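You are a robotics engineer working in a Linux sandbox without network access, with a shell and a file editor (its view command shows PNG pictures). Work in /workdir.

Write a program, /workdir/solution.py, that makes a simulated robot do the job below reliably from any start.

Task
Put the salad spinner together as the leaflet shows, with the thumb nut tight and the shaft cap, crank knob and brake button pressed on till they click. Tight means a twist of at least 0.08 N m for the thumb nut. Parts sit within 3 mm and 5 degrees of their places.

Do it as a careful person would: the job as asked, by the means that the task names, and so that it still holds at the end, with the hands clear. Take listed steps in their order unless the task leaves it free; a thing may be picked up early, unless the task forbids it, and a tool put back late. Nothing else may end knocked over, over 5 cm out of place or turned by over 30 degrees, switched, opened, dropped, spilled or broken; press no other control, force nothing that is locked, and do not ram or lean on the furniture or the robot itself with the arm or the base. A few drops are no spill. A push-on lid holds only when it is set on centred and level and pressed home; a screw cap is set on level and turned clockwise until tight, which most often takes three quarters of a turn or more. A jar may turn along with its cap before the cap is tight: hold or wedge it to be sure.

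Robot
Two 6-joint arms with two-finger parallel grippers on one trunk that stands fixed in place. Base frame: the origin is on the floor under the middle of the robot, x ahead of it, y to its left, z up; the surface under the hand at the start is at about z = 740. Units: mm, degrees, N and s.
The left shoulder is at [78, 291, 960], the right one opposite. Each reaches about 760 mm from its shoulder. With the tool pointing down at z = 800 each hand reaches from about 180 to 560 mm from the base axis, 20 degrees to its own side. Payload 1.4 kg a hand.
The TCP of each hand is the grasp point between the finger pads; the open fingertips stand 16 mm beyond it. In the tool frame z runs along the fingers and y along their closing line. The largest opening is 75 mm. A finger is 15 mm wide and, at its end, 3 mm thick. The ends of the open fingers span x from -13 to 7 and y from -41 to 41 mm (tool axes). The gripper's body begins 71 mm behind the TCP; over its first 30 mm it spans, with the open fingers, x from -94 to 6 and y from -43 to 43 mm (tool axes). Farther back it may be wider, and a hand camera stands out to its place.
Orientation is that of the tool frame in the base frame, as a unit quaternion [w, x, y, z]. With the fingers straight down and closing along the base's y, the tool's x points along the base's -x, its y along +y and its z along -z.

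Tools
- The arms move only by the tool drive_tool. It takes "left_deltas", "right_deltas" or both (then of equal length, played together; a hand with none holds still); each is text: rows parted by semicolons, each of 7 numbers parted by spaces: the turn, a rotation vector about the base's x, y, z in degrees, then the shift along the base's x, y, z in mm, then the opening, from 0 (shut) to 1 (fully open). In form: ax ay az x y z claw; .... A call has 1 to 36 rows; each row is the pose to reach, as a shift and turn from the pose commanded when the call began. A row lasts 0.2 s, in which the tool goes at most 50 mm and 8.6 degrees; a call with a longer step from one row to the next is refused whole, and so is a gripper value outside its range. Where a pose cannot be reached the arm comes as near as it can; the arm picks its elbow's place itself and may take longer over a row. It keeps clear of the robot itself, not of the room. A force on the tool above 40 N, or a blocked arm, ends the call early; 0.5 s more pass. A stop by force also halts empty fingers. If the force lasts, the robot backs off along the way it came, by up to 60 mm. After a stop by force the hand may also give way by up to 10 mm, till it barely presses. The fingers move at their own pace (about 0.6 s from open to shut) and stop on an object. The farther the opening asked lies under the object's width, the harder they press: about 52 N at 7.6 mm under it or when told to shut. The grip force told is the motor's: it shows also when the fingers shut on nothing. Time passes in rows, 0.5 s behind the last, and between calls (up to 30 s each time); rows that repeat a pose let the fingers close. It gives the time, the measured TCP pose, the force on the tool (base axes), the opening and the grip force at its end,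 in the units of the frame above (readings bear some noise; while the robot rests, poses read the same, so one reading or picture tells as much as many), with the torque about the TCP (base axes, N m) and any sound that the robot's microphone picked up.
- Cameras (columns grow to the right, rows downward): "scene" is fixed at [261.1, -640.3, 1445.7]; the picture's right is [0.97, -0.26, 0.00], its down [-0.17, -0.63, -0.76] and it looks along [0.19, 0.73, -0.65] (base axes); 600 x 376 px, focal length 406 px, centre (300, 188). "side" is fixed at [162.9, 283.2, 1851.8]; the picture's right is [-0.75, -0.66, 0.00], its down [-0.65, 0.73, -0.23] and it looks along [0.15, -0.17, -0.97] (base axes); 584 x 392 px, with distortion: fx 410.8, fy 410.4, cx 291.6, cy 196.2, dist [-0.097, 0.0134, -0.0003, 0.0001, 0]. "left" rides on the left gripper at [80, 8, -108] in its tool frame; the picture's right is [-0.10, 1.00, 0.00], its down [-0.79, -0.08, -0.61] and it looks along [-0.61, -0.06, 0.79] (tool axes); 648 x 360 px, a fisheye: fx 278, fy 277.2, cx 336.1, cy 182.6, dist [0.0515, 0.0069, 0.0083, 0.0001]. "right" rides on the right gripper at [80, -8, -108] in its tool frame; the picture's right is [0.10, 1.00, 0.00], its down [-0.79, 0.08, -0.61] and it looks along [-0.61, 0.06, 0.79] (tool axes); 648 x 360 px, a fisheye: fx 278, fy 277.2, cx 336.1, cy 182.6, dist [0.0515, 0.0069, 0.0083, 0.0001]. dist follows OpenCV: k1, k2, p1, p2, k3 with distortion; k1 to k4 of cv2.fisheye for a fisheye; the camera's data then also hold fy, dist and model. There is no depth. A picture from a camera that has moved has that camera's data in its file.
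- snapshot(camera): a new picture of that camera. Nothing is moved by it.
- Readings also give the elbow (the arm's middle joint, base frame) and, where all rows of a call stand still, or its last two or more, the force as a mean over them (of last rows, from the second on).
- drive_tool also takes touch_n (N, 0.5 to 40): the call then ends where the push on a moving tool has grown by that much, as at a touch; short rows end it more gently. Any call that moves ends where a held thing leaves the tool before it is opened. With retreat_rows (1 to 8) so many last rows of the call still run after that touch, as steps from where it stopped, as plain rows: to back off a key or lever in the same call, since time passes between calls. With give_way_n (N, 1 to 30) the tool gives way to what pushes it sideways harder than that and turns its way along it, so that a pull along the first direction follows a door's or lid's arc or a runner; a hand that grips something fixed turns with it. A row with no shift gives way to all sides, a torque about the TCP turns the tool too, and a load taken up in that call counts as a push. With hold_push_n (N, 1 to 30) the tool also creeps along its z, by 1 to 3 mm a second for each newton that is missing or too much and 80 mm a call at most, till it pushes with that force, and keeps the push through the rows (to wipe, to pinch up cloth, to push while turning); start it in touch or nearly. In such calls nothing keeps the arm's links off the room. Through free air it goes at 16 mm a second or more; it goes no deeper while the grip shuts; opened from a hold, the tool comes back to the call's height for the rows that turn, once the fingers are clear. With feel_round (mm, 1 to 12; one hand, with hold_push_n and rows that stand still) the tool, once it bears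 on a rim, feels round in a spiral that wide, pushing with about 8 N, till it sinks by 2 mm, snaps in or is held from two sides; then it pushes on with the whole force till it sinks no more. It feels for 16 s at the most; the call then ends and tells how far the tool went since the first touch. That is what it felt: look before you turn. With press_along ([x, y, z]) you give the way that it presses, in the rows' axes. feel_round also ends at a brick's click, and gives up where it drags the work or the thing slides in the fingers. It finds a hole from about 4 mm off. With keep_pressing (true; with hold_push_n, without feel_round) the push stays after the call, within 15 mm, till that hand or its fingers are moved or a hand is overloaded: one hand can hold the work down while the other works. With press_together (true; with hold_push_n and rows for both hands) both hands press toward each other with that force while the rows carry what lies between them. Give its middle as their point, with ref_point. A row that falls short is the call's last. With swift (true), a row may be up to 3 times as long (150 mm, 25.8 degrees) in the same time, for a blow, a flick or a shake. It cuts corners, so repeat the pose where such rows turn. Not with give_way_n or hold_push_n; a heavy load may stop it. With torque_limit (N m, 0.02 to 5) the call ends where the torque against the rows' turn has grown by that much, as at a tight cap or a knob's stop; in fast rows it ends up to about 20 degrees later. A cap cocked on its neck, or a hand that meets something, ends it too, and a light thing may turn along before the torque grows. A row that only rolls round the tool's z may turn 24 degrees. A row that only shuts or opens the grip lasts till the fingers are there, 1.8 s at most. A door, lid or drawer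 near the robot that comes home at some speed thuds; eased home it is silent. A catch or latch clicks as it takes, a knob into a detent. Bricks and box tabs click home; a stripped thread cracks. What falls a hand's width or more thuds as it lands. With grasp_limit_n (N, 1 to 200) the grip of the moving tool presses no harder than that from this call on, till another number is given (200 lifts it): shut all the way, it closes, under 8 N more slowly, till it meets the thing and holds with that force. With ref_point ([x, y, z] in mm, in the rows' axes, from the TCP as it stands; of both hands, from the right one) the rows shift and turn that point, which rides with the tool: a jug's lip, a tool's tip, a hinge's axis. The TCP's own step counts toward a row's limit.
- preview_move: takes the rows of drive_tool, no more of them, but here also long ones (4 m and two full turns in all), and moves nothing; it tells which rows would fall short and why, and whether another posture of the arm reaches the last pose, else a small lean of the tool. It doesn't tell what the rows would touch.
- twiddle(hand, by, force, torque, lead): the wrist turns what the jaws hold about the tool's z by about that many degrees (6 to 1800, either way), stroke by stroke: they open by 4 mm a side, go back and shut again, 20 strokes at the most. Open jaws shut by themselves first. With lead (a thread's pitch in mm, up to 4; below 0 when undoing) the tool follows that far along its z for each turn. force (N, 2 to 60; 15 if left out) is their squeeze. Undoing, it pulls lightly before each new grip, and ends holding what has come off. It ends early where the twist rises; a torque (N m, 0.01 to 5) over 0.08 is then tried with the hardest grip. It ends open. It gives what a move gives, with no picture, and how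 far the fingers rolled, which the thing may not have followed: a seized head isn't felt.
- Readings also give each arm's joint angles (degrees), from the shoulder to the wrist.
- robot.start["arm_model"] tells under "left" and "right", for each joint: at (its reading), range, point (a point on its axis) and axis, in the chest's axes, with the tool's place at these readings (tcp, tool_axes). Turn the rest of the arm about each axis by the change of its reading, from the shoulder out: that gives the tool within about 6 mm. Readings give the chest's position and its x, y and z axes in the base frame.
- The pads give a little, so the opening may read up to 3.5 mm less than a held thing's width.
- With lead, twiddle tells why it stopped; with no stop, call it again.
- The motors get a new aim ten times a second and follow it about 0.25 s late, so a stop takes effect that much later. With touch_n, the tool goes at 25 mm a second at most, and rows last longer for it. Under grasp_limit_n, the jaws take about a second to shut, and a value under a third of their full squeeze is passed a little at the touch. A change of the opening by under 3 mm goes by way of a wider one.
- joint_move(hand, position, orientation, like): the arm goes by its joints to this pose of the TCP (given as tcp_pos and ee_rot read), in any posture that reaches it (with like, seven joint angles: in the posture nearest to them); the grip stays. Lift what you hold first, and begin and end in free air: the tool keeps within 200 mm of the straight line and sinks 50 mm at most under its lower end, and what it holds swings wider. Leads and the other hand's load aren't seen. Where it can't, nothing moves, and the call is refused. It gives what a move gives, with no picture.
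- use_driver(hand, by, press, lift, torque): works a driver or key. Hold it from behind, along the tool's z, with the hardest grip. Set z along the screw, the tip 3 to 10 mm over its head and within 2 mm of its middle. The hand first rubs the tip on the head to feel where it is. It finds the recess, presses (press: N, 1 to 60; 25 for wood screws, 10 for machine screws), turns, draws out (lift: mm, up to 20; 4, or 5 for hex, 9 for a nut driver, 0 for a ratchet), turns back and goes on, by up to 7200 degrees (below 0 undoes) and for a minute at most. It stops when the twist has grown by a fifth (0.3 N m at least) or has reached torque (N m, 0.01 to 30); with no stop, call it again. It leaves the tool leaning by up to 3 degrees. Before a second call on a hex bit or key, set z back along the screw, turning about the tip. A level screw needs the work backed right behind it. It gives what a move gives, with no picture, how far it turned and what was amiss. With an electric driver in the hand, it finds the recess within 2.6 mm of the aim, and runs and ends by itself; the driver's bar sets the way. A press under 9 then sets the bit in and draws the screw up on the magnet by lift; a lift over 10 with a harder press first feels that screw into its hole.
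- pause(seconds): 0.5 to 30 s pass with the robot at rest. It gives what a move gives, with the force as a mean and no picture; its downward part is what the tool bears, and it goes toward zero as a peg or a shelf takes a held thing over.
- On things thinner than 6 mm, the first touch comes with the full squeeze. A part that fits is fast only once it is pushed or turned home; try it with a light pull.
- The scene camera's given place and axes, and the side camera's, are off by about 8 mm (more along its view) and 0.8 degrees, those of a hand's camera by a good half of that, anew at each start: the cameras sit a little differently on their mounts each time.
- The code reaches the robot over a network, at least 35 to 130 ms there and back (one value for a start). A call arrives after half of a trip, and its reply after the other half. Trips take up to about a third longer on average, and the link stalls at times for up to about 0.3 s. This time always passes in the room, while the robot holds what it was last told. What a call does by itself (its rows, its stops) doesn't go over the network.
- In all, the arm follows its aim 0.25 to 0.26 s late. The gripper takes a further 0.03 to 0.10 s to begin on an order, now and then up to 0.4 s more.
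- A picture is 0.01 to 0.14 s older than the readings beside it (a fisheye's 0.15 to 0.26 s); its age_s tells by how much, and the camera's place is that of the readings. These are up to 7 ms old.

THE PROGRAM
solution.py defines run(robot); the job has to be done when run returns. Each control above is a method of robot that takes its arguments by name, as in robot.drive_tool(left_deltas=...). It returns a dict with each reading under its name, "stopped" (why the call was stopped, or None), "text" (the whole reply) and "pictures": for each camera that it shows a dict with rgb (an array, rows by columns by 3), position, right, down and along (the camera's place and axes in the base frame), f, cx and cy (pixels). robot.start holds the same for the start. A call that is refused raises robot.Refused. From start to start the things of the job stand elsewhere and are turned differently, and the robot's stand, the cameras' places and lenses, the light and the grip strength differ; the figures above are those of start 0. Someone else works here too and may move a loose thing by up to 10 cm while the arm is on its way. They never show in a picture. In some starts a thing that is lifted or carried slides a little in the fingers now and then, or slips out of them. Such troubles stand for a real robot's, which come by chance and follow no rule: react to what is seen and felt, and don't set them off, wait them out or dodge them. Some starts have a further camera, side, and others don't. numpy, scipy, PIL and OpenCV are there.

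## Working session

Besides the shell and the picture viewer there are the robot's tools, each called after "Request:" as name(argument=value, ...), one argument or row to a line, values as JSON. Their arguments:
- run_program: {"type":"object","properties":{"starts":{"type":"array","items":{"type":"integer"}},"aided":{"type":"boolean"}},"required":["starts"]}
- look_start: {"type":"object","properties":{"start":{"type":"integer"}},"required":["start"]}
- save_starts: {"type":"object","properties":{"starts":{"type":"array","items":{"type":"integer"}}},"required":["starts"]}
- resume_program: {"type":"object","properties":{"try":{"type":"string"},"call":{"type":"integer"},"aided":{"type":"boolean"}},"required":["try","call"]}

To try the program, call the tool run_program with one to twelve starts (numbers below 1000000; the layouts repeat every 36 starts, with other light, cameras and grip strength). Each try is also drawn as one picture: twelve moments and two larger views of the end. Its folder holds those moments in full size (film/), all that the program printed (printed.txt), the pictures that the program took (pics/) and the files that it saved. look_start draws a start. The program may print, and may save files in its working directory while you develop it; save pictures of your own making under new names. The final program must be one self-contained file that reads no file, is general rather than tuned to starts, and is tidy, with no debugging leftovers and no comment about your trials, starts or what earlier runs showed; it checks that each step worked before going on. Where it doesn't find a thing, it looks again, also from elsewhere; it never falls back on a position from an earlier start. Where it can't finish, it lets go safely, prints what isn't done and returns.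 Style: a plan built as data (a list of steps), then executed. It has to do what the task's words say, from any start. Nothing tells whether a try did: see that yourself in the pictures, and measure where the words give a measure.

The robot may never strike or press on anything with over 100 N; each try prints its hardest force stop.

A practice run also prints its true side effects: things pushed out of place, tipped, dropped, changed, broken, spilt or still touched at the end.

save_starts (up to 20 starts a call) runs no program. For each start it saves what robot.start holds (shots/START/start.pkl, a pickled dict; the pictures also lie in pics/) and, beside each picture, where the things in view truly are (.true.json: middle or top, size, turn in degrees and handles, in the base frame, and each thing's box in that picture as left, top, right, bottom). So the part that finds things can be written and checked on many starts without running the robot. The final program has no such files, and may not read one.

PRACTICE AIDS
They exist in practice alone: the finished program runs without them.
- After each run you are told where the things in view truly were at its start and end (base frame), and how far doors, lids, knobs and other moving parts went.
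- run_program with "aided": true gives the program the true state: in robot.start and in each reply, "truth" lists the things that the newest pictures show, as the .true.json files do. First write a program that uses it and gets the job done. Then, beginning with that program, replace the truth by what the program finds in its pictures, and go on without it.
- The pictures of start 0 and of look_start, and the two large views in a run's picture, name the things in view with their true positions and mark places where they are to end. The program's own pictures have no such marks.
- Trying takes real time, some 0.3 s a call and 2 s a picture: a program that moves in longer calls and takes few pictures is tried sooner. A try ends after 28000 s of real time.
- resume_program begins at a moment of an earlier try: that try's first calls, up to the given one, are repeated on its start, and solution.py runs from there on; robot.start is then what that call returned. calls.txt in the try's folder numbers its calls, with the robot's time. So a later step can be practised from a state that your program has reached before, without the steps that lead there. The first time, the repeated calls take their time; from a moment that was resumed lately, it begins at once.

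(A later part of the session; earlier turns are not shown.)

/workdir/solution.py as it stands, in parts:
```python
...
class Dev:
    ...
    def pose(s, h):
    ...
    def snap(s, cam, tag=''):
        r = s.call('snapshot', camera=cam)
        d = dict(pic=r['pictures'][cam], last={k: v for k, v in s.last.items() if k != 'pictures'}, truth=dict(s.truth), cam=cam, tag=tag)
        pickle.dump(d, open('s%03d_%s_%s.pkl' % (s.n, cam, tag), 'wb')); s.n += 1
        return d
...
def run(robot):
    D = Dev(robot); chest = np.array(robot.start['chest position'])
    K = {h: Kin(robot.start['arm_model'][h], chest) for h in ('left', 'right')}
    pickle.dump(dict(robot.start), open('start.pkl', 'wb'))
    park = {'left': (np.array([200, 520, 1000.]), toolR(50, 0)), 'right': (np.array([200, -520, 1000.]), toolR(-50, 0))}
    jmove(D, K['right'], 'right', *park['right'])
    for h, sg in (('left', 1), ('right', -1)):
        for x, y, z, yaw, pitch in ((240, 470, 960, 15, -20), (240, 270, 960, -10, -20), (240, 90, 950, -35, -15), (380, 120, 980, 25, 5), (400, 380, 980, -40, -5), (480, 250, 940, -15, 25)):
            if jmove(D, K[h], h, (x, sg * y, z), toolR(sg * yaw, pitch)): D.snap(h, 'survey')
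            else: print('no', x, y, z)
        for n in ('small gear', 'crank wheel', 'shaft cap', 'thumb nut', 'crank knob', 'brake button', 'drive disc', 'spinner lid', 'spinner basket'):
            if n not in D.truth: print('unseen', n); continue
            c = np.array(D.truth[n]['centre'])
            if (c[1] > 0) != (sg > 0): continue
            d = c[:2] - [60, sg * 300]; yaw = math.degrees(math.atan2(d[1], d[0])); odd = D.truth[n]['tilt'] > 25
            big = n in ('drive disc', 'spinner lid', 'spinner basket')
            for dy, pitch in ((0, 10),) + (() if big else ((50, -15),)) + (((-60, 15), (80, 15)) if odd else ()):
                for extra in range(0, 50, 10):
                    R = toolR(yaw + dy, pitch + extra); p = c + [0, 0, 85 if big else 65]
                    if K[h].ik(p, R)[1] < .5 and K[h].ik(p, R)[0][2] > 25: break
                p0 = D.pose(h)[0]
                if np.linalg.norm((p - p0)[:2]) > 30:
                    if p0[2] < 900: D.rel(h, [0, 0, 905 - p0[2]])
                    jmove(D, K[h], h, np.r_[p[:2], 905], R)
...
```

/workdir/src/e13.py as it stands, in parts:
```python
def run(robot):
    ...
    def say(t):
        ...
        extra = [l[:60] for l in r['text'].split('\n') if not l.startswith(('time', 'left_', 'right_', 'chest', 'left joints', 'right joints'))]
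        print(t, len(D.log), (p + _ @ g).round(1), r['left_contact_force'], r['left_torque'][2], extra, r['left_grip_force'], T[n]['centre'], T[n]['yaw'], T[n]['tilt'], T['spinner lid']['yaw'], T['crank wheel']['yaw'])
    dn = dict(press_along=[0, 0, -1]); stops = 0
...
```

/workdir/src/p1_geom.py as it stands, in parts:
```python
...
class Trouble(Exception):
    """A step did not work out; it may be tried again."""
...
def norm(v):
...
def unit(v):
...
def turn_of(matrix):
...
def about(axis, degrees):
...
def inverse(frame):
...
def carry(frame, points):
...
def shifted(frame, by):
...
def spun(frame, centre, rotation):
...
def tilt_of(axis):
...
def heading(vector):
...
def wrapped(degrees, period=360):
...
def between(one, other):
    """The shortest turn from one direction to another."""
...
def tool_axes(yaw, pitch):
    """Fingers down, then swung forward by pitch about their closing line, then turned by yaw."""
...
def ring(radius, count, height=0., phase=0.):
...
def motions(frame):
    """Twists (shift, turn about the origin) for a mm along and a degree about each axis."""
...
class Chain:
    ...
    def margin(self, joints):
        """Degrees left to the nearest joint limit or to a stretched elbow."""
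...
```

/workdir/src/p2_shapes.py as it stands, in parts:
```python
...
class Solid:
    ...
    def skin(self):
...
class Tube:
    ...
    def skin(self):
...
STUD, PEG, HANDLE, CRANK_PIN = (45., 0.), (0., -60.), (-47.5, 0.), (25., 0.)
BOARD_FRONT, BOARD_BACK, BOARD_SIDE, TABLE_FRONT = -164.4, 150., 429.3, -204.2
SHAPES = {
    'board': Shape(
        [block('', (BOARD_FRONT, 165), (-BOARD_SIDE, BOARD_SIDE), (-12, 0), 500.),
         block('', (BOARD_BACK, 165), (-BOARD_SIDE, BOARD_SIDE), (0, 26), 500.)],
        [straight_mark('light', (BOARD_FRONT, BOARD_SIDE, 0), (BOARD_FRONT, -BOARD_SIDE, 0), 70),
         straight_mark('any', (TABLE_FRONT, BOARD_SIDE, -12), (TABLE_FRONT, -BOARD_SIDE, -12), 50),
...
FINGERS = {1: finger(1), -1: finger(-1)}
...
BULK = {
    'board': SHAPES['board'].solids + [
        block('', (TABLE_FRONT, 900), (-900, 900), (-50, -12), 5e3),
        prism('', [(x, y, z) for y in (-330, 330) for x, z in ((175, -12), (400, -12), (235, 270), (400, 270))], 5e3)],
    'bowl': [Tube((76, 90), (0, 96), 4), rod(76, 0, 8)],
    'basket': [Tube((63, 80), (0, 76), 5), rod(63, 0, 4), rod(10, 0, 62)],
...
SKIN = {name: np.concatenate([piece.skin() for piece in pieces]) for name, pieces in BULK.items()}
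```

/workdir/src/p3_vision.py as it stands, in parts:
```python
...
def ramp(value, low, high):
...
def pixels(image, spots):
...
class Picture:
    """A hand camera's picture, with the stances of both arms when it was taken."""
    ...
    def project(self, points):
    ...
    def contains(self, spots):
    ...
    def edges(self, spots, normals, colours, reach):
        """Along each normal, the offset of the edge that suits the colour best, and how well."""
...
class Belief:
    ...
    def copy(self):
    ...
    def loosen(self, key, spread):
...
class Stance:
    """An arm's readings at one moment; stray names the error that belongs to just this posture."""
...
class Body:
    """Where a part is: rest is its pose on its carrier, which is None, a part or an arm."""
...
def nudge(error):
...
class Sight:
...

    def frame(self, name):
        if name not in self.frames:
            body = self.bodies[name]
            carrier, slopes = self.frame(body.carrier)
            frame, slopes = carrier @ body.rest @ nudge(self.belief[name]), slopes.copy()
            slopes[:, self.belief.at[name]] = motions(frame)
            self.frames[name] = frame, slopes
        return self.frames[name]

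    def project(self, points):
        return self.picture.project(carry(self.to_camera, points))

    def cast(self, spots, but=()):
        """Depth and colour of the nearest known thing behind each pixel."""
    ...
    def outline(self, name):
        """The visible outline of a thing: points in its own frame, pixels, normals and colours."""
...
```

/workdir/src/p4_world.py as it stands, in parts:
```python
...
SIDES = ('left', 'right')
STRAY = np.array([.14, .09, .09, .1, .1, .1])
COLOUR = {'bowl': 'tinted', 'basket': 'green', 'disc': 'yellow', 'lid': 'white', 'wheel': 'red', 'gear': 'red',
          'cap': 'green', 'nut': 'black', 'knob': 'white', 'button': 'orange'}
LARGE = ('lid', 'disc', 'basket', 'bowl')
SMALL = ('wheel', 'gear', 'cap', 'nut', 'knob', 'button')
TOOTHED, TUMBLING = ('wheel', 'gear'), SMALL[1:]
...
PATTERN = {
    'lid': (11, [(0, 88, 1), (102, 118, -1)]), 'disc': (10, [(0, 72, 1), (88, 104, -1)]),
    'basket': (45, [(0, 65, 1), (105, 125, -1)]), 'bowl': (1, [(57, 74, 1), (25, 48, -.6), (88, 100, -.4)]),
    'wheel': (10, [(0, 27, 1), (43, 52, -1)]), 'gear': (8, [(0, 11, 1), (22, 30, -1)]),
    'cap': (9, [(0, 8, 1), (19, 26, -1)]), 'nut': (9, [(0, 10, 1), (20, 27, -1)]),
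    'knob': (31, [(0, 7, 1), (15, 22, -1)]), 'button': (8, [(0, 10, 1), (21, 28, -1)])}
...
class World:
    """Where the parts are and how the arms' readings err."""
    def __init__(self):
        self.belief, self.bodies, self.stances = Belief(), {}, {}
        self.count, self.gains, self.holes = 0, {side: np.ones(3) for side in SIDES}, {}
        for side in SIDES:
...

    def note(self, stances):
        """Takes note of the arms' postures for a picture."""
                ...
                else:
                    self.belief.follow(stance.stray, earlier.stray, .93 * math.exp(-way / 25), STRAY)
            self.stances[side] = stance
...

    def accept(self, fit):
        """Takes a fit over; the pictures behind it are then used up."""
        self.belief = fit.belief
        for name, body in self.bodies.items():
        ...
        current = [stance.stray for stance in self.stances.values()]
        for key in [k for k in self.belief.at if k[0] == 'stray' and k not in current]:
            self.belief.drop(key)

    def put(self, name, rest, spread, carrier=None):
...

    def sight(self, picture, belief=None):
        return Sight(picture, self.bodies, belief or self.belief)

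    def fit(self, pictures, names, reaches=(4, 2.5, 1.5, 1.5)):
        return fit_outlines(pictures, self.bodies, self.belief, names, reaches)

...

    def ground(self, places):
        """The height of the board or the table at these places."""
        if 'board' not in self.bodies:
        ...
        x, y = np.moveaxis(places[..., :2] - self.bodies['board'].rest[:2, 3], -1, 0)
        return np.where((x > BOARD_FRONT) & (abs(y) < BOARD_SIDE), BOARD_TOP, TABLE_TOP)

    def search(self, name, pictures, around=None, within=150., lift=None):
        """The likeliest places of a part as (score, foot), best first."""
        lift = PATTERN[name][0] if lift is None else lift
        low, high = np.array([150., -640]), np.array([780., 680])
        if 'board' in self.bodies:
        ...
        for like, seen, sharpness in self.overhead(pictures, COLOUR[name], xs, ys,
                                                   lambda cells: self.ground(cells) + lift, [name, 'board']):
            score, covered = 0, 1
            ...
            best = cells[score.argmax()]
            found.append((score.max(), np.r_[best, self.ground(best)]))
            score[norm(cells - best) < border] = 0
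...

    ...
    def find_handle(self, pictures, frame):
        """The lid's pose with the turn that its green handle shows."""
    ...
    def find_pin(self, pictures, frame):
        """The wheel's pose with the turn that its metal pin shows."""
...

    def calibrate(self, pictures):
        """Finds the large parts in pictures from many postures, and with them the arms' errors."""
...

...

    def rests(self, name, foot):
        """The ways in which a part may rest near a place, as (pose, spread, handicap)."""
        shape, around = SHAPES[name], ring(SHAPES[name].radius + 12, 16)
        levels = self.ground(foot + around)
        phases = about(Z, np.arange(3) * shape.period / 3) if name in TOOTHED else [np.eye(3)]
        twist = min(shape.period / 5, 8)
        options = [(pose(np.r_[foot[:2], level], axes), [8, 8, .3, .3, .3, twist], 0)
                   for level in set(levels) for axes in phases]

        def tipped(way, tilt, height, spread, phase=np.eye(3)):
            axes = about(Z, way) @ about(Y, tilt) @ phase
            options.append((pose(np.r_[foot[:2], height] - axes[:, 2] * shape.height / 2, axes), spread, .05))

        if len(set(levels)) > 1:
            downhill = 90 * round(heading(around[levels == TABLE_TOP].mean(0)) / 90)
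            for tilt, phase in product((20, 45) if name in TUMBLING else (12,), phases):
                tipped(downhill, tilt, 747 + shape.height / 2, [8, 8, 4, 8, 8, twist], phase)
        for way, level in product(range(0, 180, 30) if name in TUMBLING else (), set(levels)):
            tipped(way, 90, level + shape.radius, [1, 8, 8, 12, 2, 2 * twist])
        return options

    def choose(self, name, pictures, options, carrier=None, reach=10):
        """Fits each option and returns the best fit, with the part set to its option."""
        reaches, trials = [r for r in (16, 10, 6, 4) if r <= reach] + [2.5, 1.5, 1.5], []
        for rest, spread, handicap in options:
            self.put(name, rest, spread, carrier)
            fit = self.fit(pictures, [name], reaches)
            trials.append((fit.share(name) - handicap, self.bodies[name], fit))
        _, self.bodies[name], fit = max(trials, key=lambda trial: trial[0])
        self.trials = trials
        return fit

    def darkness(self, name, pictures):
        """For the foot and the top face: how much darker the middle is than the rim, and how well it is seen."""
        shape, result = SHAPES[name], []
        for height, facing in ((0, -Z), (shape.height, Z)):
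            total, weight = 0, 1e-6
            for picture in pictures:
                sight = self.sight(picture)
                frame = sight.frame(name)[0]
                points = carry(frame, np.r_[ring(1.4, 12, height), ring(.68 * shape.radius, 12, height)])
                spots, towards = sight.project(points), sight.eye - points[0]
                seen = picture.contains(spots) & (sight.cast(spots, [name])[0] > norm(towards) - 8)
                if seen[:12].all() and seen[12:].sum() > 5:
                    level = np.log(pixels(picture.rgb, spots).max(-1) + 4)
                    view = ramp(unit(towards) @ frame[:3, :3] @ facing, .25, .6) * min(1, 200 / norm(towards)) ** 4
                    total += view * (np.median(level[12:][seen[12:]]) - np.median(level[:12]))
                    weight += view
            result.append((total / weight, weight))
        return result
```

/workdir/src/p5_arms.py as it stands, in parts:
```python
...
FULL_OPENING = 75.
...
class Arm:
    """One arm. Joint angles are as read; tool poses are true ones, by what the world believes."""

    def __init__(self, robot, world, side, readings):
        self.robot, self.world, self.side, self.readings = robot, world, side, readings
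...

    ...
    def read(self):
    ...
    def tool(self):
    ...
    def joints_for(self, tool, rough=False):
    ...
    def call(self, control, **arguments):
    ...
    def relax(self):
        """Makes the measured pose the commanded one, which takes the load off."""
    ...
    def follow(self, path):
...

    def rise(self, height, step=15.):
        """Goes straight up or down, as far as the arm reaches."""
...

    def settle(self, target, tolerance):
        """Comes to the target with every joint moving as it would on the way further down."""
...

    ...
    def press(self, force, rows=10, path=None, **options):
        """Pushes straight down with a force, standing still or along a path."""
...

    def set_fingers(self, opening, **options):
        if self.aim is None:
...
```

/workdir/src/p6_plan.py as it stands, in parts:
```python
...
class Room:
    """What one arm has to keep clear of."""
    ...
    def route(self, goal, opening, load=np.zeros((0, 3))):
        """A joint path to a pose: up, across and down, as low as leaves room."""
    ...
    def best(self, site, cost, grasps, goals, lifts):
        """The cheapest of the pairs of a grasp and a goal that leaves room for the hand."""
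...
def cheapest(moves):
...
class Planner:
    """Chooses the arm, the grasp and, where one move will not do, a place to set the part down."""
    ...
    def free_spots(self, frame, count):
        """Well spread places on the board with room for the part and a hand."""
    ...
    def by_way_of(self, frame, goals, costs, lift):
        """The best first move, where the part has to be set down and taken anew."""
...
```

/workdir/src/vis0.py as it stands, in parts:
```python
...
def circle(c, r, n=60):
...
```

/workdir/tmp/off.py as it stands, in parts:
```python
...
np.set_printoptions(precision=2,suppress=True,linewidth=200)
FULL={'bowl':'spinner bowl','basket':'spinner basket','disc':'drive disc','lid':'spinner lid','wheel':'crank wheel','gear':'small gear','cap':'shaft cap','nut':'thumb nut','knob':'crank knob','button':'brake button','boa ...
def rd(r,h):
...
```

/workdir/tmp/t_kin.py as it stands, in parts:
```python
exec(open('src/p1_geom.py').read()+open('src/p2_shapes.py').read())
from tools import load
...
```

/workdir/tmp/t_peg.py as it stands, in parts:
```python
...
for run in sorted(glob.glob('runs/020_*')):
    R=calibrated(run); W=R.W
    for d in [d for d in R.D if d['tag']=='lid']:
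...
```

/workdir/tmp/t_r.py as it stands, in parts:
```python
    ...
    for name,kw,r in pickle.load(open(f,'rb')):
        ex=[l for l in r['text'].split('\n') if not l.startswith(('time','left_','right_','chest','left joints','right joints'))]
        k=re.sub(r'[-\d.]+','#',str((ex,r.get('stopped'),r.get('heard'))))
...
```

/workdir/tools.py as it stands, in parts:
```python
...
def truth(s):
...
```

```bash
cd /workdir && python3 - <<'E'
p='src/p2_shapes.py'; s=open(p).read()
s=s.replace("((175, -12), (400, -12), (235, 270), (400, 270))","((190, -12), (400, -12), (260, 270), (400, 270))")
open(p,'w').write(s)
p='src/p4_world.py'; s=open(p).read()
s=s.replace("STRAY = np.array([.14, .09, .09, .1, .1, .1])","STRAY, STRAY_RANGE = np.array([.14, .09, .09, .1, .1, .1]), 25.")
s=s.replace("math.exp(-way / 25)","math.exp(-way / STRAY_RANGE)")
s=s.replace("self.count, self.gains, self.holes = 0, {side: np.ones(3) for side in SIDES}, {}","self.count, self.gains = 0, {side: np.ones(3) for side in SIDES}")
s=s.replace('''        """Takes a fit over; the pictures behind it are then used up."""
''','')
s=s.replace("if k[0] == 'stray' and k not in current]:","if k[0] == 'stray' and k[1] < self.count - 4 and k not in current]:")
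s=s.replace('''    def sight(self''','''    def frame(self, name):
        """The pose of a thing that is not held."""
        body = self.bodies[name]
        return body.rest if body.carrier is None else self.frame(body.carrier) @ body.rest

    def middle(self, name):
        return carry(self.frame(name), Z * SHAPES[name].height / 2)

    def root(self, name):
        carrier = self.bodies[name].carrier
        return self.root(carrier) if carrier in self.bodies else carrier or name

    def sight(self''')
s=s.replace("def fit(self, pictures, names, reaches=(4, 2.5, 1.5, 1.5)):","def fit(self, pictures, names, reaches=(6, 4, 2.5, 1.5, 1.5)):")
s=s.replace('''        """The height of the board or the table at these places."""''','''        """The height of the board, the table or the mounted lid at these places."""''')
s=s.replace('''        return np.where((x > BOARD_FRONT) & (abs(y) < BOARD_SIDE), BOARD_TOP, TABLE_TOP)
''','''        heights = np.where((x > BOARD_FRONT) & (abs(y) < BOARD_SIDE), BOARD_TOP, TABLE_TOP)
        if lid_counts and self.bodies['lid'].carrier == 'bowl':
            top = carry(self.frame('lid'), 11 * Z)
            return np.where(norm(places[..., :2] - top[:2]) < 90, top[2], heights)
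        return heights
''').replace("def ground(self, places):","def ground(self, places, lid_counts=False):")
s=s.replace("lambda cells: self.ground(cells) + lift, [name, 'board']):","lambda cells: self.ground(cells, name in SMALL) + lift, but):")
s=s.replace("np.r_[best, self.ground(best)]","np.r_[best, self.ground(best, name in SMALL)]")
s=s.replace('''    def search(self, name, pictures, around=None, within=150., lift=None):
        """The likeliest places of a part as (score, foot), best first."""
        lift = PATTERN[name][0] if lift is None else lift
''','''    def search(self, name, pictures, around=None, within=150.):
        """The likeliest places of a part as (score, foot), best first."""
        lift, but = PATTERN[name][0], [name, 'board']
        if name in LARGE and name in self.bodies and self.root(name) == 'bowl':
            lift += self.frame(name)[2, 3] - BOARD_TOP
            but += [other for other in self.bodies if self.root(other) == 'bowl']
''')
a=s.index("    def rests("); b=s.index("    def choose(")
s=s[:a]+'''    def rests(self, name, foot):
        """The ways in which a part may rest near a place, as (pose, spread, handicap)."""
        shape, around = SHAPES[name], ring(SHAPES[name].radius + 12, 16)
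        levels = self.ground(foot + around) if foot[2] < 800 else foot[2:]
        phases = about(Z, np.arange(3) * shape.period / 3) if name in TOOTHED else [np.eye(3)]
        twist = min(shape.period / 5, 8)
        options = [(pose(np.r_[foot[:2], level], axes), [8, 8, .3, .3, .3, twist], 0)
                   for level in set(levels) for axes in phases]

        def tipped(way, tilt, height, spread, phase=np.eye(3)):
            axes = about(Z, way) @ about(Y, tilt) @ about(Z, -way * (name == 'lid')) @ phase
            options.append((pose(np.r_[foot[:2], height] - axes[:, 2] * shape.height / 2, axes), spread, .05))

        if len(set(levels)) > 1:
            downhill = 90 * round(heading(around[levels == TABLE_TOP].mean(0)) / 90)
            for tilt, phase in product((20, 45) if name in TUMBLING else (400 / shape.radius,), phases):
                tipped(downhill, tilt, 748 + shape.height / 2, [8, 8, 4, 8, 8, twist], phase)
        for way, level in product(range(0, 180, 30) if name in TUMBLING else (), set(levels)):
            tipped(way, 90, level + shape.radius, [1, 8, 8, 12, 2, 2 * twist])
        return options

'''+s[b:]
a=s.index("    def choose(")
s=s[:a]+'''    def choose(self, name, pictures, options, carrier=None, reach=10):
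        """Sets a part to the option that fits best. Returns that fit, and its lead over other tilts."""
        reaches, trials = [r for r in (16, 10, 6, 4) if r <= reach] + [2.5, 1.5, 1.5], []
        for rest, spread, handicap in options:
            self.put(name, rest, spread, carrier)
            fit = self.fit(pictures, [name], reaches)
            trials.append((fit.share(name) - handicap, (rest @ nudge(fit.belief[name]))[:3, 2], self.bodies[name], fit))
        score, axis, self.bodies[name], fit = max(trials, key=lambda trial: trial[0])
        return fit, score - max((trial[0] for trial in trials if abs(trial[1] @ axis) < .92), default=0)

    def upside_down(self, name, pictures):
        """Whether the hole, which is in the foot alone, shows at the end that is taken for the top."""
        shape, evidence = SHAPES[name], 0
        for picture, (height, way) in product(pictures, ((0, -1), (shape.height, 1))):
            sight = self.sight(picture)
            frame = sight.frame(name)[0]
            points = carry(frame, np.r_[ring(1.4, 12, height), ring(.68 * shape.radius, 12, height)])
            spots, towards = sight.project(points), sight.eye - points[0]
            seen = picture.contains(spots) & (sight.cast(spots, [name])[0] > norm(towards) - 8)
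            if seen[:12].all() and seen[12:].sum() > 5:
                level = np.log(pixels(picture.rgb, spots).max(-1) + 4)
                darker = np.median(level[12:][seen[12:]]) - np.median(level[:12])
                view = ramp(way * unit(towards) @ frame[:3, 2], .25, .6) * min(1, 200 / norm(towards)) ** 4
                evidence += way * view * (np.clip(darker, 0, .8) - .3)
        return evidence > 0

    def turn_to(self, name, frame):
        """Gives a part another pose of the same outline."""
        body, at = self.bodies[name], self.belief.at[name]
        change = inverse(self.frame(name)) @ frame
        body.rest, step = body.rest @ change, np.eye(len(self.belief.mean))
        step[np.ix_(at, at)] = np.linalg.solve(motions(change), motions(np.eye(4)))
        self.belief.cov = step @ self.belief.cov @ step.T

    def turn_over(self, name):
        self.turn_to(name, self.frame(name) @ pose(Z * SHAPES[name].height, about(X, 180)))


'''
open(p,'w').write(s)
p='src/p5_arms.py'; s=open(p).read()
a=s.index("    def rise("); b=s.index("    def settle(")
s=s[:a]+'''    def glide(self, target, height):
        """Goes straight up or down by a height to the target, as far as the arm reaches."""
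        ways = np.linspace(-height, 0, math.ceil(abs(height) / 12) + 1)[1:]
        path = self.joints_for(shifted(target, np.outer(ways, Z)))
        path = path[np.minimum.accumulate(self.chain.margin(path)) > -4]
        if len(path):
            self.follow(path)

    def rise(self, height):
        self.glide(shifted(self.tool, Z * height), height)

'''+s[b:]
open(p,'w').write(s)
E
cat > src/p7_task.py <<'E'
# ---------------------------------------------------------------- the job

@dataclass(frozen=True)
class Step:
    """A part goes to a seat on its host. It first touches entry mm above that and waits at hover mm."""
    part: str
    host: str
    seat: tuple
    entry: float
    hover: float
    finish: str


PLAN = [
    Step('basket', 'bowl', (0, 0, 8.4), 12, 45, 'set'),
    Step('disc', 'bowl', (0, 0, 77), 7, 28, 'set'),
    Step('lid', 'bowl', (0, 0, 87), 8, 42, 'set'),
    Step('gear', 'disc', (0, 0, 21.5), 20.5, 28, 'key'),
    Step('cap', 'disc', (0, 0, 34), 8, 16, 'click'),
    Step('wheel', 'lid', (*STUD, 12), 31, 39, 'mesh'),
    Step('nut', 'lid', (*STUD, 33), 10, 18, 'screw'),
    Step('knob', 'wheel', (*CRANK_PIN, 11), 13, 21, 'click'),
    Step('button', 'lid', (*PEG, 11.2), 8, 16, 'click'),
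]
ATTEMPTS = 9
PARK = (200, 500, 1000, 50, 0)
SURVEYS = [[(250, 380, 980, 10, 0), (350, 420, 980, -40, 10), (470, 260, 960, -10, 25), (380, 120, 985, 30, 8),
            (340, 50, 980, -40, 18)],
           [(330, 480, 990, 30, 10), (400, 330, 1000, 0, 15), (260, 200, 980, -25, 0), (430, 60, 980, -20, 30)]]
THREAD_CAUGHT = 6.5


def stand(side, x, y, z, yaw, pitch):
    way = 1 if side == 'left' else -1
    return pose((x, y * way, z), tool_axes(yaw * way, pitch))


class Builder:
    """Carries out the plan."""

    def __init__(self, robot):
        self.world, readings = World(), dict(robot.start)
        self.arms = [Arm(robot, self.world, side, readings) for side in SIDES]
        self.first_pictures = robot.start['pictures']
        self.unsure, self.close_ups, self.tried, self.parked = set(SMALL), [], [], set()

    # -------- moving and looking

    def other(self, arm):
        return self.arms[arm is self.arms[0]]

    def frame(self, name):
        body = self.world.bodies[name]
        return self.arms[SIDES.index(body.carrier)].tool @ body.rest if body.carrier in SIDES else self.world.frame(name)

    def travel(self, arm, goal, opening=None, alone=True):
        if alone:
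            self.park(self.other(arm))
        self.parked.discard(arm)
        load = carry(self.world.bodies[arm.held].rest, SKIN[arm.held]) if arm.held else np.zeros((0, 3))
        path = Room(arm, self.other(arm)).route(goal, max(arm.width, opening or 0), load)
        arm.opening, arm.trim = arm.opening if opening is None else opening, np.zeros(6)
        arm.follow(path)

    def park(self, arm):
        if arm not in self.parked:
            self.travel(arm, stand(arm.side, *PARK), FULL_OPENING, alone=False)
            self.parked.add(arm)

    def picture(self, arm, data=None):
        data = data or arm.call('snapshot', camera=arm.side)['pictures'][arm.side]
        stances = self.world.note({a.side: Stance(a.side, a.chain, a.read, a.width) for a in self.arms})
        return Picture(data, arm.side, stances, self.world.gains[arm.side])

    def survey(self, stands):
        pictures = []
        for arm in self.arms:
            for place in stands:
                self.travel(arm, stand(arm.side, *place), FULL_OPENING)
                pictures.append(self.picture(arm))
        return pictures

    def get_bearings(self):
        pictures = [self.picture(arm, self.first_pictures[arm.side]) for arm in self.arms]
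        for stands in SURVEYS:
            pictures += self.survey(stands)
            before = self.world.belief.copy()
            try:
                self.world.calibrate(pictures)
                break
            except Trouble:
                self.world.belief, self.world.bodies = before, {}
        else:
            raise Trouble('the large parts were not found')
        for name in SMALL:
            score, foot = self.world.search(name, pictures)[0]
            if score > .3:
                options = self.world.rests(name, foot)[:None if name == 'wheel' else 1]
                self.world.accept(self.world.choose(name, pictures, options, reach=6)[0])

    def glance(self, point, distance, earlier=()):
        """A picture of a point from the arm that gets the best view of it."""
        eyes = [self.world.sight(picture).eye for picture in earlier]
        views = [(*Room(arm).view(point, distance, eyes), arm) for arm in self.arms]
        cost, goal, arm = min(views, key=lambda view: view[0] + 3 * (view[2] in self.parked))
        if not np.isfinite(cost):
            raise Trouble('there is no room for a look')
        self.travel(arm, goal, FULL_OPENING)
        return self.picture(arm)

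    def watch(self, arm, point):
        """Brings the other arm where it sees a point from the side; returns the arms that see it."""
        watcher = self.other(arm)
        cost, goal = Room(watcher, arm).view(point, 125, [carry(arm.tool, [80, 0, -108])])
        if np.isfinite(cost):
            self.travel(watcher, goal, FULL_OPENING, alone=False)
        return [arm, watcher][:1 + int(np.isfinite(cost))]

    def update(self, pictures, without=()):
        """Fits what is known to new pictures. Things that have left their places are sought nearby."""
        world = self.world
        names = [name for name in world.bodies if name not in without and name not in self.unsure]
        names += [(arm.side, way) for arm in self.arms for way in FINGERS if not arm.held]
        fit = world.fit(pictures, names)
        top = self.top()
        gone = [name for name in names if name in COLOUR and (name == top or world.root(name) == name != 'bowl')
                and fit.expected.get(name, 0) > 14 and fit.share(name) < .25]
        if gone:
            fit = world.fit(pictures, [name for name in names if name not in world.bodies
                                       or world.root(name) not in map(world.root, gone)])
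        world.accept(fit)
        for name in gone:
            self.seek(name, pictures)
        return fit

    def top(self):
        """The uppermost large part of what has been built."""
        return next(name for name in LARGE if self.world.root(name) == 'bowl')

    def seek(self, name, pictures):
        """Looks for a thing round its last place, and takes note if it has moved. Tells whether it was seen."""
        world = self.world
        known = name in world.bodies
        score, foot = world.search(name, pictures, world.middle(name) if known else None)[0]
        if score < (.2 if name == 'bowl' else .45):
            return False
        if not known or norm(foot - world.middle(name) * [1, 1, 0] - foot * Z) > 4 + SHAPES[name].radius / 5:
            root = world.root(name) if known else name
            world.put(root, pose(foot, world.frame(root)[:3, :3] if root == 'bowl' else np.eye(3)), [8, 8, .3, .2, .2, 0])
            self.unsure.add(root)
            self.close_ups = []
        return True

    def locate(self, name):
        """Looks at a loose part, or at what has been built, from several sides until its pose is certain."""
        world, self.close_ups = self.world, []
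        seen = self.top() if name == 'bowl' else name
        self.unsure.add(name)
        hidden = [other for other in world.bodies if world.root(other) == name]
        distance, misses = 115 if name in LARGE else 55, 0
        for _ in range(8):
            if name not in world.bodies or misses > 1:
                pictures, misses = self.survey(SURVEYS[len(self.tried) % 2]), 0
                self.update(pictures, hidden)
                if name != 'bowl':
                    world.bodies.pop(name, None)
                if not self.seek(seen, pictures):
                    break
            picture = self.glance(world.middle(seen), 160 if misses else distance, self.close_ups)
            self.update([picture], hidden)
            if not self.seek(seen, [picture]):
                misses += 1
                continue
            self.close_ups = self.close_ups[-2:] + [picture]
            if len(self.close_ups) > 1 and self.identify(name, seen, self.close_ups):
                self.unsure.discard(name)
                return
        raise Trouble(f'the {name} was not found')

    def identify(self, name, seen, pictures):
        """Works out how a thing lies; tells whether the pictures leave no doubt."""
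        world, before = self.world, self.world.bodies[name]
        foot = world.search(seen, pictures, world.middle(seen), 40)[0][1]
        if name == 'bowl':
            world.put(name, pose(foot, before.rest[:3, :3]), [10, 10, .3, .2, .2, 0])
            if seen == 'lid':
                world.turn_to('lid', world.find_handle(pictures, world.frame('lid')))
                world.belief.loosen('lid', 8 * np.eye(6)[5])
            fit, lead = world.fit(pictures, {name, seen}, (16, 10, 6, 4, 2.5, 1.5, 1.5)), 1
        else:
            options = world.rests(name, foot)
            if name == 'lid':
                options = [(world.find_handle(pictures, rest), *others) for rest, *others in options]
            fit, lead = world.choose(name, pictures, options, reach=16 if name in LARGE else 10)
        if fit.share(seen) < (.35 if name in LARGE else .45) or (lead < .08 and len(pictures) < 3):
            world.bodies[name] = before
            return False
        world.accept(fit)
        self.tell_ends(name, pictures)
        return True

    def tell_ends(self, name, pictures):
        """Settles what the outline leaves open: which end is the top, or where the wheel's pin is."""
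        world = self.world
        if name == 'wheel':
            world.turn_to(name, world.find_pin(pictures, world.frame(name)))
        elif name == 'gear' and world.frame(name)[:3, 2] @ [-.3, 0, 1] < 0:
            world.turn_over(name)
        elif name in TUMBLING[1:] and world.upside_down(name, pictures):
            world.turn_over(name)

    # -------- taking and setting down

    def goals(self, step):
        """The poses in which a part may end, and what speaks against each."""
        yaws = np.arange(0, 360, 15) + 7
        goals = self.world.frame(step.host) @ pose(step.seat, about(Z, yaws))
        spots = {'lid': ((STUD, 1), (PEG, .3)), 'wheel': ((CRANK_PIN, .3),)}.get(step.part, ())
        costs = np.zeros(len(goals))
        for spot, weight in spots:
            stretch = np.min([norm((carry(goals, [[*spot, 0]])[:, 0] - arm.chain.base)[:, :2]) for arm in self.arms], 0)
            costs += weight * (np.maximum(stretch - 470, 0) / 32) ** 2
        return goals, costs - costs.min()

    def choose_move(self, step):
        """The next move for a part, and whether it ends on the seat."""
        planner, frame = Planner(self.arms, step.part, self.tried), self.world.frame(step.part)
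        goals, costs = self.goals(step)
        direct = planner.direct(frame, goals, costs, step.hover)
        if direct and direct.cost < 22:
            return direct, True
        detour = planner.by_way_of(frame, goals, costs, step.hover)
        if direct and (not detour or direct.cost < detour.cost + 4):
            return direct, True
        if not detour:
            raise Trouble(f'the {step.part} cannot be gripped')
        return detour, False

    def take(self, name, move):
        world, arm, site = self.world, move.arm, move.site
        self.tried.append(move)
        planned = world.frame(name)
        pin = 'basket' if name == 'basket' else None
        top = carry(planned, SKIN[name] if not pin else BULK[pin][2].skin())[:, 2].max()
        lift = top + 14 - carry(planned, site.point)[2]
        self.travel(arm, shifted(planned @ move.grasp, Z * lift), site.width + GRIP_ROOM)
        world.belief.loosen(name, [.5, .5, .2, 0, 0, 0])
        picture = self.picture(arm)
        share = self.update([picture]).share(name)
        if name not in self.unsure and name in SMALL:
            self.tell_ends(name, self.close_ups + [picture])
        if share < .35 or name in self.unsure or norm(turn_of(world.frame(name)[:3, :3] @ planned[:3, :3].T)) > 20:
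            self.unsure.add(name)
            raise Trouble(f'the {name} does not lie as it seemed')
        target = world.frame(name) @ move.grasp
        arm.settle(shifted(target, Z * lift), 1.2)
        arm.glide(target, -lift)
        arm.set_fingers(0, grasp_limit_n=site.force)
        self.unsure.add(name)
        if not -4.5 < arm.width - site.width < 3:
            arm.set_fingers(site.width + GRIP_ROOM)
            arm.rise(lift)
            raise Trouble(f'the fingers missed the {name}')
        rest = inverse(arm.tool) @ world.frame(name)
        world.put(name, shifted(rest, -Y * carry(rest, site.point)[1]),
                  [.8, .8, .8, 1.5, 1.5, min(SHAPES[name].period, 5)], arm.side)
        arm.held, arm.held_width = name, arm.width
        self.unsure.discard(name)
        arm.rise(lift + 12)

    def let_go(self, arm, lift):
        name, frame = arm.held, self.frame(arm.held)
        arm.held = None
        self.world.put(name, frame, [2, 2, 2, 3, 3, min(SHAPES[name].period, 6)])
        self.unsure.add(name)
        arm.set_fingers(arm.held_width + RELEASE_ROOM + 1)
        arm.rise(lift)

    def set_down(self, arm, goal):
        target = goal @ inverse(self.world.bodies[arm.held].rest)
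        self.travel(arm, shifted(target, 24 * Z))
        arm.glide(target, -24)
        self.let_go(arm, 40)

    # -------- mounting

    def seat(self, step):
        """The pose on the seat that is nearest to the part's own."""
        host, axes = self.world.frame(step.host), self.frame(step.part)[:3, :3]
        seat = pose(carry(host, step.seat), between(axes[:, 2], host[:3, 2]) @ axes)
        if step.finish == 'mesh' and self.world.root(step.part) in SIDES:
            gear, pitch = self.world.frame('gear'), SHAPES['wheel'].period
            line = heading(seat[:3, 3] - gear[:3, 3])
            phase = (line - heading(gear[:3, 0])) / SHAPES['gear'].period
            seat = seat @ pose(axes=about(Z, wrapped(line + 180 - (.5 - phase) * pitch - heading(seat[:3, 0]), pitch)))
        return seat

    def above_seat(self, step):
        return (self.frame(step.part) - self.seat(step))[2, 3]

    def jostled(self):
        """Allows for what a touch may have done to the things built so far."""
        for name, spread in (('bowl', [1, 1, 0, 0, 0, 0]), ('lid', [.2, .2, .1, .1, .1, 2]),
                             ('gear', [0, 0, 0, 0, 0, 5]), ('wheel', [0, 0, 0, 0, 0, 2])):
            if name in self.world.bodies and self.world.root(name) == 'bowl':
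                self.world.belief.loosen(name, spread)

    def see_in_hand(self, step, pictures):
        """Finds the held part and its host in pictures."""
        world, name = self.world, step.part
        if self.update(pictures, [name]).share(self.top()) < .2 or 'bowl' in self.unsure:
            self.unsure.add('bowl')
            raise Trouble('the bowl is not where it was')
        world.belief.loosen(name, [.4, .4, .4, .7, .7, min(SHAPES[name].period, 2)])
        fit = world.fit(pictures, [name])
        if fit.share(name) < .55:
            body = world.bodies[name]
            twists = (-12, 0, 12) if name == 'gear' else (0,)
            options = [(spun(body.rest, TIP, about(Y, swing)) @ pose(axes=about(Z, twist)),
                        [3, 3, 3, 5, 5, min(SHAPES[name].period, 5)], abs(swing) / 400)
                       for swing, twist in product((0, -12, 12, -25, 25), twists)]
            fit = world.choose(name, pictures, options, body.carrier)[0]
        if fit.share(name) < .3:
            raise Trouble(f'the {name} does not sit in the hand as it should')
        world.accept(fit)

    def line_up(self, arm, step, eyes):
        """Brings the held part right over its seat; returns the tool's pose there."""
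        tolerance = 1. if step.finish == 'set' else .55
        for again in range(5):
            self.see_in_hand(step, [self.picture(eye) for eye in eyes])
            target = shifted(self.seat(step), Z * step.hover) @ inverse(self.world.bodies[step.part].rest)
            miss = norm((self.frame(step.part) - self.seat(step))[:2, 3])
            skew = norm(turn_of(target[:3, :3] @ arm.tool[:3, :3].T))
            if again and miss < tolerance and skew < 1.5:
                break
            if skew > 25:
                raise Trouble(f'the {step.part} has turned in the hand')
            arm.settle(target, tolerance)
            if again and miss < 2 and skew < 3:
                break
            eyes = eyes if miss > 8 or skew > 5 else eyes[:1]
        return target

    def sink(self, arm, step, hover):
        """Lowers the part until it bears, feeling for the way in where it stands on something."""
        free = step.hover - step.entry - 2
        arm.glide(shifted(hover, -Z * free), -free)
        self.jostled()
        arm.press(3, rows=8 + round(step.entry / 3))
        if self.above_seat(step) > step.entry - 2.5:
            arm.press(8, rows=4, feel_round=4)
            arm.press(3, rows=6)
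        for sweep in {'key': (35, -70, 70, -70), 'mesh': (6, -12, 12, -12)}.get(step.finish, ()):
            if self.above_seat(step) > 3:
                arm.press(3, path=arm.swing(self.frame(step.part)[:3, 3], sweep))
        if self.above_seat(step) > {'click': step.entry - 2, 'screw': step.entry - 2}.get(step.finish, 3):
            arm.relax()
            arm.rise(step.hover - self.above_seat(step))
            return False
        return True

    def click(self, arm):
        for force in (14, 22, 30):
            if arm.press(force, rows=14).get('heard'):
                return True
        return False

    def mount(self, arm, step, goal):
        self.travel(arm, shifted(goal, Z * step.hover) @ inverse(self.world.bodies[step.part].rest))
        eyes = self.watch(arm, goal[:3, 3] + Z * step.entry)
        for _ in range(3):
            if self.sink(arm, step, self.line_up(arm, step, eyes)):
                break
        else:
            raise Trouble(f'the {step.part} does not go on')
        clicked = step.finish != 'click' or self.click(arm)
        arm.relax()
        self.let_go(arm, 45)
        self.check(step, [self.picture(eye) for eye in eyes])
        if not clicked:
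            raise Trouble(f'the {step.part} did not click')

    def check(self, step, pictures):
        """Makes sure in pictures that a part is on its seat, and from then on counts it with its host."""
        world, name = self.world, step.part
        self.update(pictures, [name])
        seat, lifts = inverse(world.frame(step.host)) @ self.seat(step), (0, THREAD_CAUGHT, step.entry)
        twists = np.arange(3) * SHAPES[name].period / 3 if name in TOOTHED else (0,)
        options = [(seat @ pose(Z * lift, about(Z, wrapped(twist, SHAPES[name].period or 1))),
                    [1.5, 1.5, 2, 1.5, 1.5, min(SHAPES[name].period, 5)], 0) for lift, twist in product(lifts, twists)]
        fit = world.choose(name, pictures, options, step.host, reach=4)[0]
        off = inverse(seat) @ world.bodies[name].rest @ nudge(fit.belief[name])
        world.accept(fit)
        highest = THREAD_CAUGHT + 1.8 if step.finish == 'screw' else 2.2
        if fit.share(name) < .3 or norm(off[:2, 3]) > 2.5 or off[2, 3] > highest or tilt_of(off[:3, 2]) > 4:
            world.put(name, world.frame(name), [2, 2, 2, 3, 3, min(SHAPES[name].period, 6)])
            if fit.share(name) > .45:
                self.unsure.discard(name)
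            raise Trouble(f'the {name} is not on its seat')
        world.put(name, seat @ pose(off[:3, 3] * Z * (step.finish == 'screw'), about(Z, heading(off[:3, 0]))),
                  [.5, .5, .5, .3, .3, min(SHAPES[name].period, 2)], step.host)
        self.unsure.discard(name)

    def tighten(self, step):
        raise Trouble('not written')

    def recover(self):
        """Frees the hands after a mishap."""
        for arm in self.arms:
            arm.aim = None
            if arm.held and arm.width < arm.held_width - 5:
                name, below = arm.held, self.frame(arm.held)[:3, 3]
                arm.held, arm.opening = None, FULL_OPENING
                self.world.put(name, pose(np.r_[below[:2], self.world.ground(below, True)]), [8, 8, 1, 1, 1, 0])
                self.unsure.add(name)
                arm.rise(30)
            elif arm.held:
                planner, frame = Planner([arm], arm.held, []), self.frame(arm.held)
                grasp, site = inverse(self.world.bodies[arm.held].rest), self.tried[-1].site
                pitch = np.degrees(np.arctan2(-grasp[2, 0], -grasp[2, 2]))
                holds = [(planner.rooms[0], site, np.zeros(1), grasp[None], np.array([pitch]))]
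                move = cheapest(planner.set_down(holds, spot) for _, spot in planner.free_spots(frame, 5))
                if move:
                    self.set_down(arm, move.goal)

    def carry_out(self, step):
        self.tried, trouble = [], None
        for _ in range(ATTEMPTS):
            try:
                if trouble:
                    self.recover()
                if step.part not in self.world.bodies or self.world.bodies[step.part].carrier != step.host:
                    for name in ('bowl', step.part):
                        if name in self.unsure:
                            self.locate(name)
                    move, last = self.choose_move(step)
                    self.take(step.part, move)
                    if not last:
                        self.set_down(move.arm, move.goal)
                        self.tried, trouble = [], None
                        continue
                    self.mount(move.arm, step, move.goal)
                if step.finish == 'screw':
                    self.tighten(step)
                return
            except Trouble as latest:
                trouble = latest
                print(f'{step.part}: {trouble}')
        raise trouble or Trouble(f'the {step.part} could not be brought to its seat')


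def run(robot):
    builder, done = Builder(robot), 0
    try:
        builder.get_bearings()
        for step in PLAN:
            builder.carry_out(step)
            done += 1
        print('The salad spinner is put together.')
    except Trouble as trouble:
        print(f'Stopped, because {trouble}. Not done:', ', '.join(step.part for step in PLAN[done:]))
    for tidy in (builder.recover, *(lambda arm=arm: builder.park(arm) for arm in builder.arms)):
        try:
            tidy()
        except Trouble as trouble:
            print(f'While clearing the hands: {trouble}')
E
cat > src/dev.py <<'E'


# ================================================================ development harness (not part of the final program)
import pickle, time, os, traceback, functools, glob
np.set_printoptions(precision=1, suppress=True, linewidth=220)
FULL={'bowl':'spinner bowl','basket':'spinner basket','disc':'drive disc','lid':'spinner lid','wheel':'crank wheel','gear':'small gear','cap':'shaft cap','nut':'thumb nut','knob':'crank knob','button':'brake button','board':'spinner board'}
class D:
    log=None; n=0; truth={}; B=None; t0=time.time(); pics=0; calls=[]; sim=0; cpu=0
def L(*a):
    print('[%d %ds]'%(D.n,time.time()-D.t0),*[('%.2f'%x if isinstance(x,(float,np.floating)) else x) for x in a],file=D.log,flush=True)
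def tr(n):
    t=D.truth.get(FULL[n]); return '' if t is None else 'T%s y%d t%d'%([int(x) for x in t['centre']],t['yaw'],t['tilt'])
def est(n):
    T=D.B.frame(n); return '%s E%s y%.0f t%.1f %s'%(n,carry(T,Z*SHAPES[n].height/2),heading(T[:3,0]),tilt_of(T[:3,2]),tr(n))
class Proxy:
    def __init__(s,r): s.r=r; s.start=r.start; s.Refused=r.Refused
    def __getattr__(s,name):
        def f(**kw):
            D.n+=1
            try: r=getattr(s.r,name)(**kw)
            except s.r.Refused as e: L('REFUSED',name,e); raise
            for t in r.get('truth',[]): D.truth[t['name']]=t
            ex=[l for l in r['text'].split('\n') if not l.startswith(('time','left_','right_','chest','left joints','right joints','taken'))]
            if ex: L('  reply',ex)
            D.calls.append((D.n,name,kw,{k:v for k,v in r.items() if k not in('pictures','text')}))
            return r
        return f
def wrap(cls,name,after=None,before=None):
    f=getattr(cls,name)
    @functools.wraps(f)
    def g(self,*a,**k):
        if before: before(self,*a,**k)
        r=f(self,*a,**k)
        if after: after(self,r,*a,**k)
        return r
    setattr(cls,name,g)
def draw(W,pictures,belief,tag):
    for p in pictures:
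        S=W.sight(p,belief); k=2; im=(255*(cv2.resize(p.rgb,None,fx=k,fy=k,interpolation=cv2.INTER_CUBIC).clip(0,255)/255)**.8).astype(np.uint8)
        for n in list(W.bodies)+[(p.side,1),(p.side,-1)]:
            P,uv,nm,c=S.outline(n)
            if not len(P): continue
            off,w=p.edges(uv,nm,c,1.5)
            for (u,v),o,ww in zip(uv,off,w): cv2.circle(im,(int(((u+.5)*k-.5)*16),int(((v+.5)*k-.5)*16)),14,(0,255,255) if ww>.15 and abs(o)<.8 else (255,0,255),-1,cv2.LINE_AA,4)
        cv2.imwrite('o%04d_%s.jpg'%(p.n,p.side),im[...,::-1],[1,88])
def state(B):
    W=B.world
    return dict(mean=W.belief.mean.copy(),cov=W.belief.cov.copy(),at=dict(W.belief.at),bodies={n:(b.carrier,b.rest.copy()) for n,b in W.bodies.items()},count=W.count,gains=W.gains,
      stances={h:(s.read,s.width,s.stray) for h,s in W.stances.items()},unsure=set(B.unsure),parked=[a.side for a in B.parked],truth=dict(D.truth),n=D.n,
      readings={k:v for k,v in B.arms[0].readings.items() if k!='pictures'},arms=[{k:v for k,v in a.__dict__.items() if k not in('robot','world','chain','readings')} for a in B.arms])
def restore(B,s):
    W=B.world; W.belief.mean,W.belief.cov,W.belief.at=s['mean'],s['cov'],s['at']; W.bodies={n:Body(*b) for n,b in s['bodies'].items()}; W.count=s['count']; W.gains=s['gains']
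    for a,d in zip(B.arms,s['arms']): a.__dict__.update(d)
    W.stances={h:Stance(h,B.arms[SIDES.index(h)].chain,*v) for h,v in s['stances'].items()}; B.unsure=s['unsure']; B.parked={a for a in B.arms if a.side in s['parked']}; D.truth=s['truth']; D.n=s['n']
def checkpoint(B,tag):
    pickle.dump(state(B),open('state_%s.pkl'%tag,'wb')); L('== checkpoint',tag,'call',D.n)
def on_picture(B,p,arm,data=None):
    p.n=D.n; D.pics+=1; raw=data or arm.readings['pictures'][arm.side]
    pickle.dump(dict(pic=raw,side=arm.side,state=state(B)),open('p%04d_%s.pkl'%(D.n,arm.side),'wb'))
def shares(f): return ' '.join('%s:%.2f/%d'%(n if isinstance(n,str) else 'f',f.share(n),e) for n,e in f.expected.items() if e>6)
def install():
    wrap(Builder,'picture',on_picture)
    wrap(Builder,'update',lambda B,f,P,*a:(L('  update',[p.side[0] for p in P],shares(f)),draw(B.world,P,None,'')))
    wrap(World,'calibrate',lambda W,f,P:(L('calibrated',shares(f)),draw(W,P,None,'')))
    wrap(World,'choose',lambda W,r,n,P,*a,**k:(L('  choose',n,r[0].share(n),'lead',r[1]),len(P)<5 and draw(W,P,r[0].belief,'')))
    wrap(World,'search',lambda W,r,n,P,*a,**k:L('  search',n,len(P),[(round(float(s),2),f.round()) for s,f in r[:2]]) if len(P)>3 or r[0][0]<.6 else None)
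    wrap(World,'turn_over',lambda W,r,n:L('  turned over',n))
    wrap(Builder,'get_bearings',lambda B,r:[L('  ',est(n)) for n in B.world.bodies])
    wrap(Builder,'carry_out',None,lambda B,s:checkpoint(B,s.part))
    wrap(Builder,'tighten',None,lambda B,s:checkpoint(B,'tighten'))
    wrap(Builder,'locate',lambda B,r,n:L('located',est(n)))
    def mv(B,r,step):
        m,last=r; T=m.goal@m.grasp; P=B.world.frame(step.part)@m.grasp
        L('move',step.part,m.arm.side,'last' if last else 'relay','cost',m.cost,'site',m.site.point,'pick',m.arm.joints_for(P).round(),'pitch %.0f'%tilt_of(-P[:3,2]),'goal',m.goal[:3,3].round(),m.arm.joints_for(T).round(),'pitch %.0f tilt %.0f yaw %.0f'%(tilt_of(-T[:3,2]),tilt_of(m.goal[:3,2]),heading(m.goal[:3,0])))
    wrap(Builder,'choose_move',mv)
    wrap(Builder,'take',lambda B,r,n,m:L('took',est(n),'w',m.arm.width))
    wrap(Builder,'see_in_hand',lambda B,r,s,P:(L('  in hand',est(s.part),'miss',(B.frame(s.part)-B.seat(s))[:3,3],'|',est(s.host)),draw(B.world,P,None,'')))
    wrap(Builder,'check',lambda B,r,s,P:L('checked',est(s.part)))
    wrap(Builder,'sink',None,lambda B,a,s,h:setattr(D,'step',s))
    wrap(Arm,'settle',lambda a,r,t,tol:L('  settled',(a.tool-t)[:3,3],'trim',np.array2string(a.trim,precision=2)))
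    wrap(Arm,'set_fingers',lambda a,r,o,**k:L('  fingers',o,a.width,'tool',a.tool[:3,3]) if k and a.held is None and not getattr(D,'quiet',0) else None)
    def pr(a,r,force,rows=10,path=None,**k):
        if not getattr(D,'quiet',0): L('  press',force,k,'turn' if path is not None else '','off',(D.B.frame(D.step.part)-D.B.seat(D.step))[:3,3],'F',r[a.side+'_contact_force'],'w',a.width,tr(D.step.part))
    wrap(Arm,'press',pr)
    init=Trouble.__init__
    Trouble.__init__=lambda s,*a:(init(s,*a),L('TROUBLE',*a))[0]
final_run=run
def run(robot):
    D.log=open('log.txt','w'); D.t0=time.time(); D.n=0; D.calls=[]; D.pics=0; D.truth={t['name']:t for t in robot.start.get('truth',[])}
    if not getattr(D,'installed',0): install(); D.installed=1
    P=Proxy(robot); init=Builder.__init__; plan=list(PLAN); bearings=Builder.get_bearings
    def start(B,r):
        D.B=B
        if RESUME:
            s=pickle.load(open('/workdir/runs/%s/state_%s.pkl'%RESUME,'rb')); P.start={**s['readings'],'pictures':None}; init(B,P); restore(B,s)
        else: init(B,r)
    Builder.__init__=start
    names=[s.part for s in PLAN]
    if UNTIL: del PLAN[names.index(UNTIL)+1:]
    if RESUME:
        Builder.get_bearings=lambda B:None; del PLAN[:names.index('nut' if RESUME[1]=='tighten' else RESUME[1])]
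    try: (EXPERIMENT or final_run)(P)
    except Exception: traceback.print_exc(); traceback.print_exc(file=D.log)
    finally:
        Builder.__init__=init; PLAN[:]=plan; Builder.get_bearings=bearings
        pickle.dump(D.calls,open('calls.pkl','wb')); L('END pics',D.pics,'cpu',time.process_time()); print('calls',D.n,'pics',D.pics,'real %ds'%(time.time()-D.t0))
RESUME=None; UNTIL=None; EXPERIMENT=None
E
cat > mk.sh <<'E'
#!/bin/bash
# ./mk.sh final | ./mk.sh "python lines"
cd /workdir
if [ "$1" = final ]; then cat src/p*.py > solution.py; else cat src/p*.py src/dev.py > solution.py; echo "$1" >> solution.py; fi
python3 -m py_compile solution.py && wc -l solution.py
E
chmod +x mk.sh; ./mk.sh "UNTIL='wheel'"
```

```text
1970 solution.py
```

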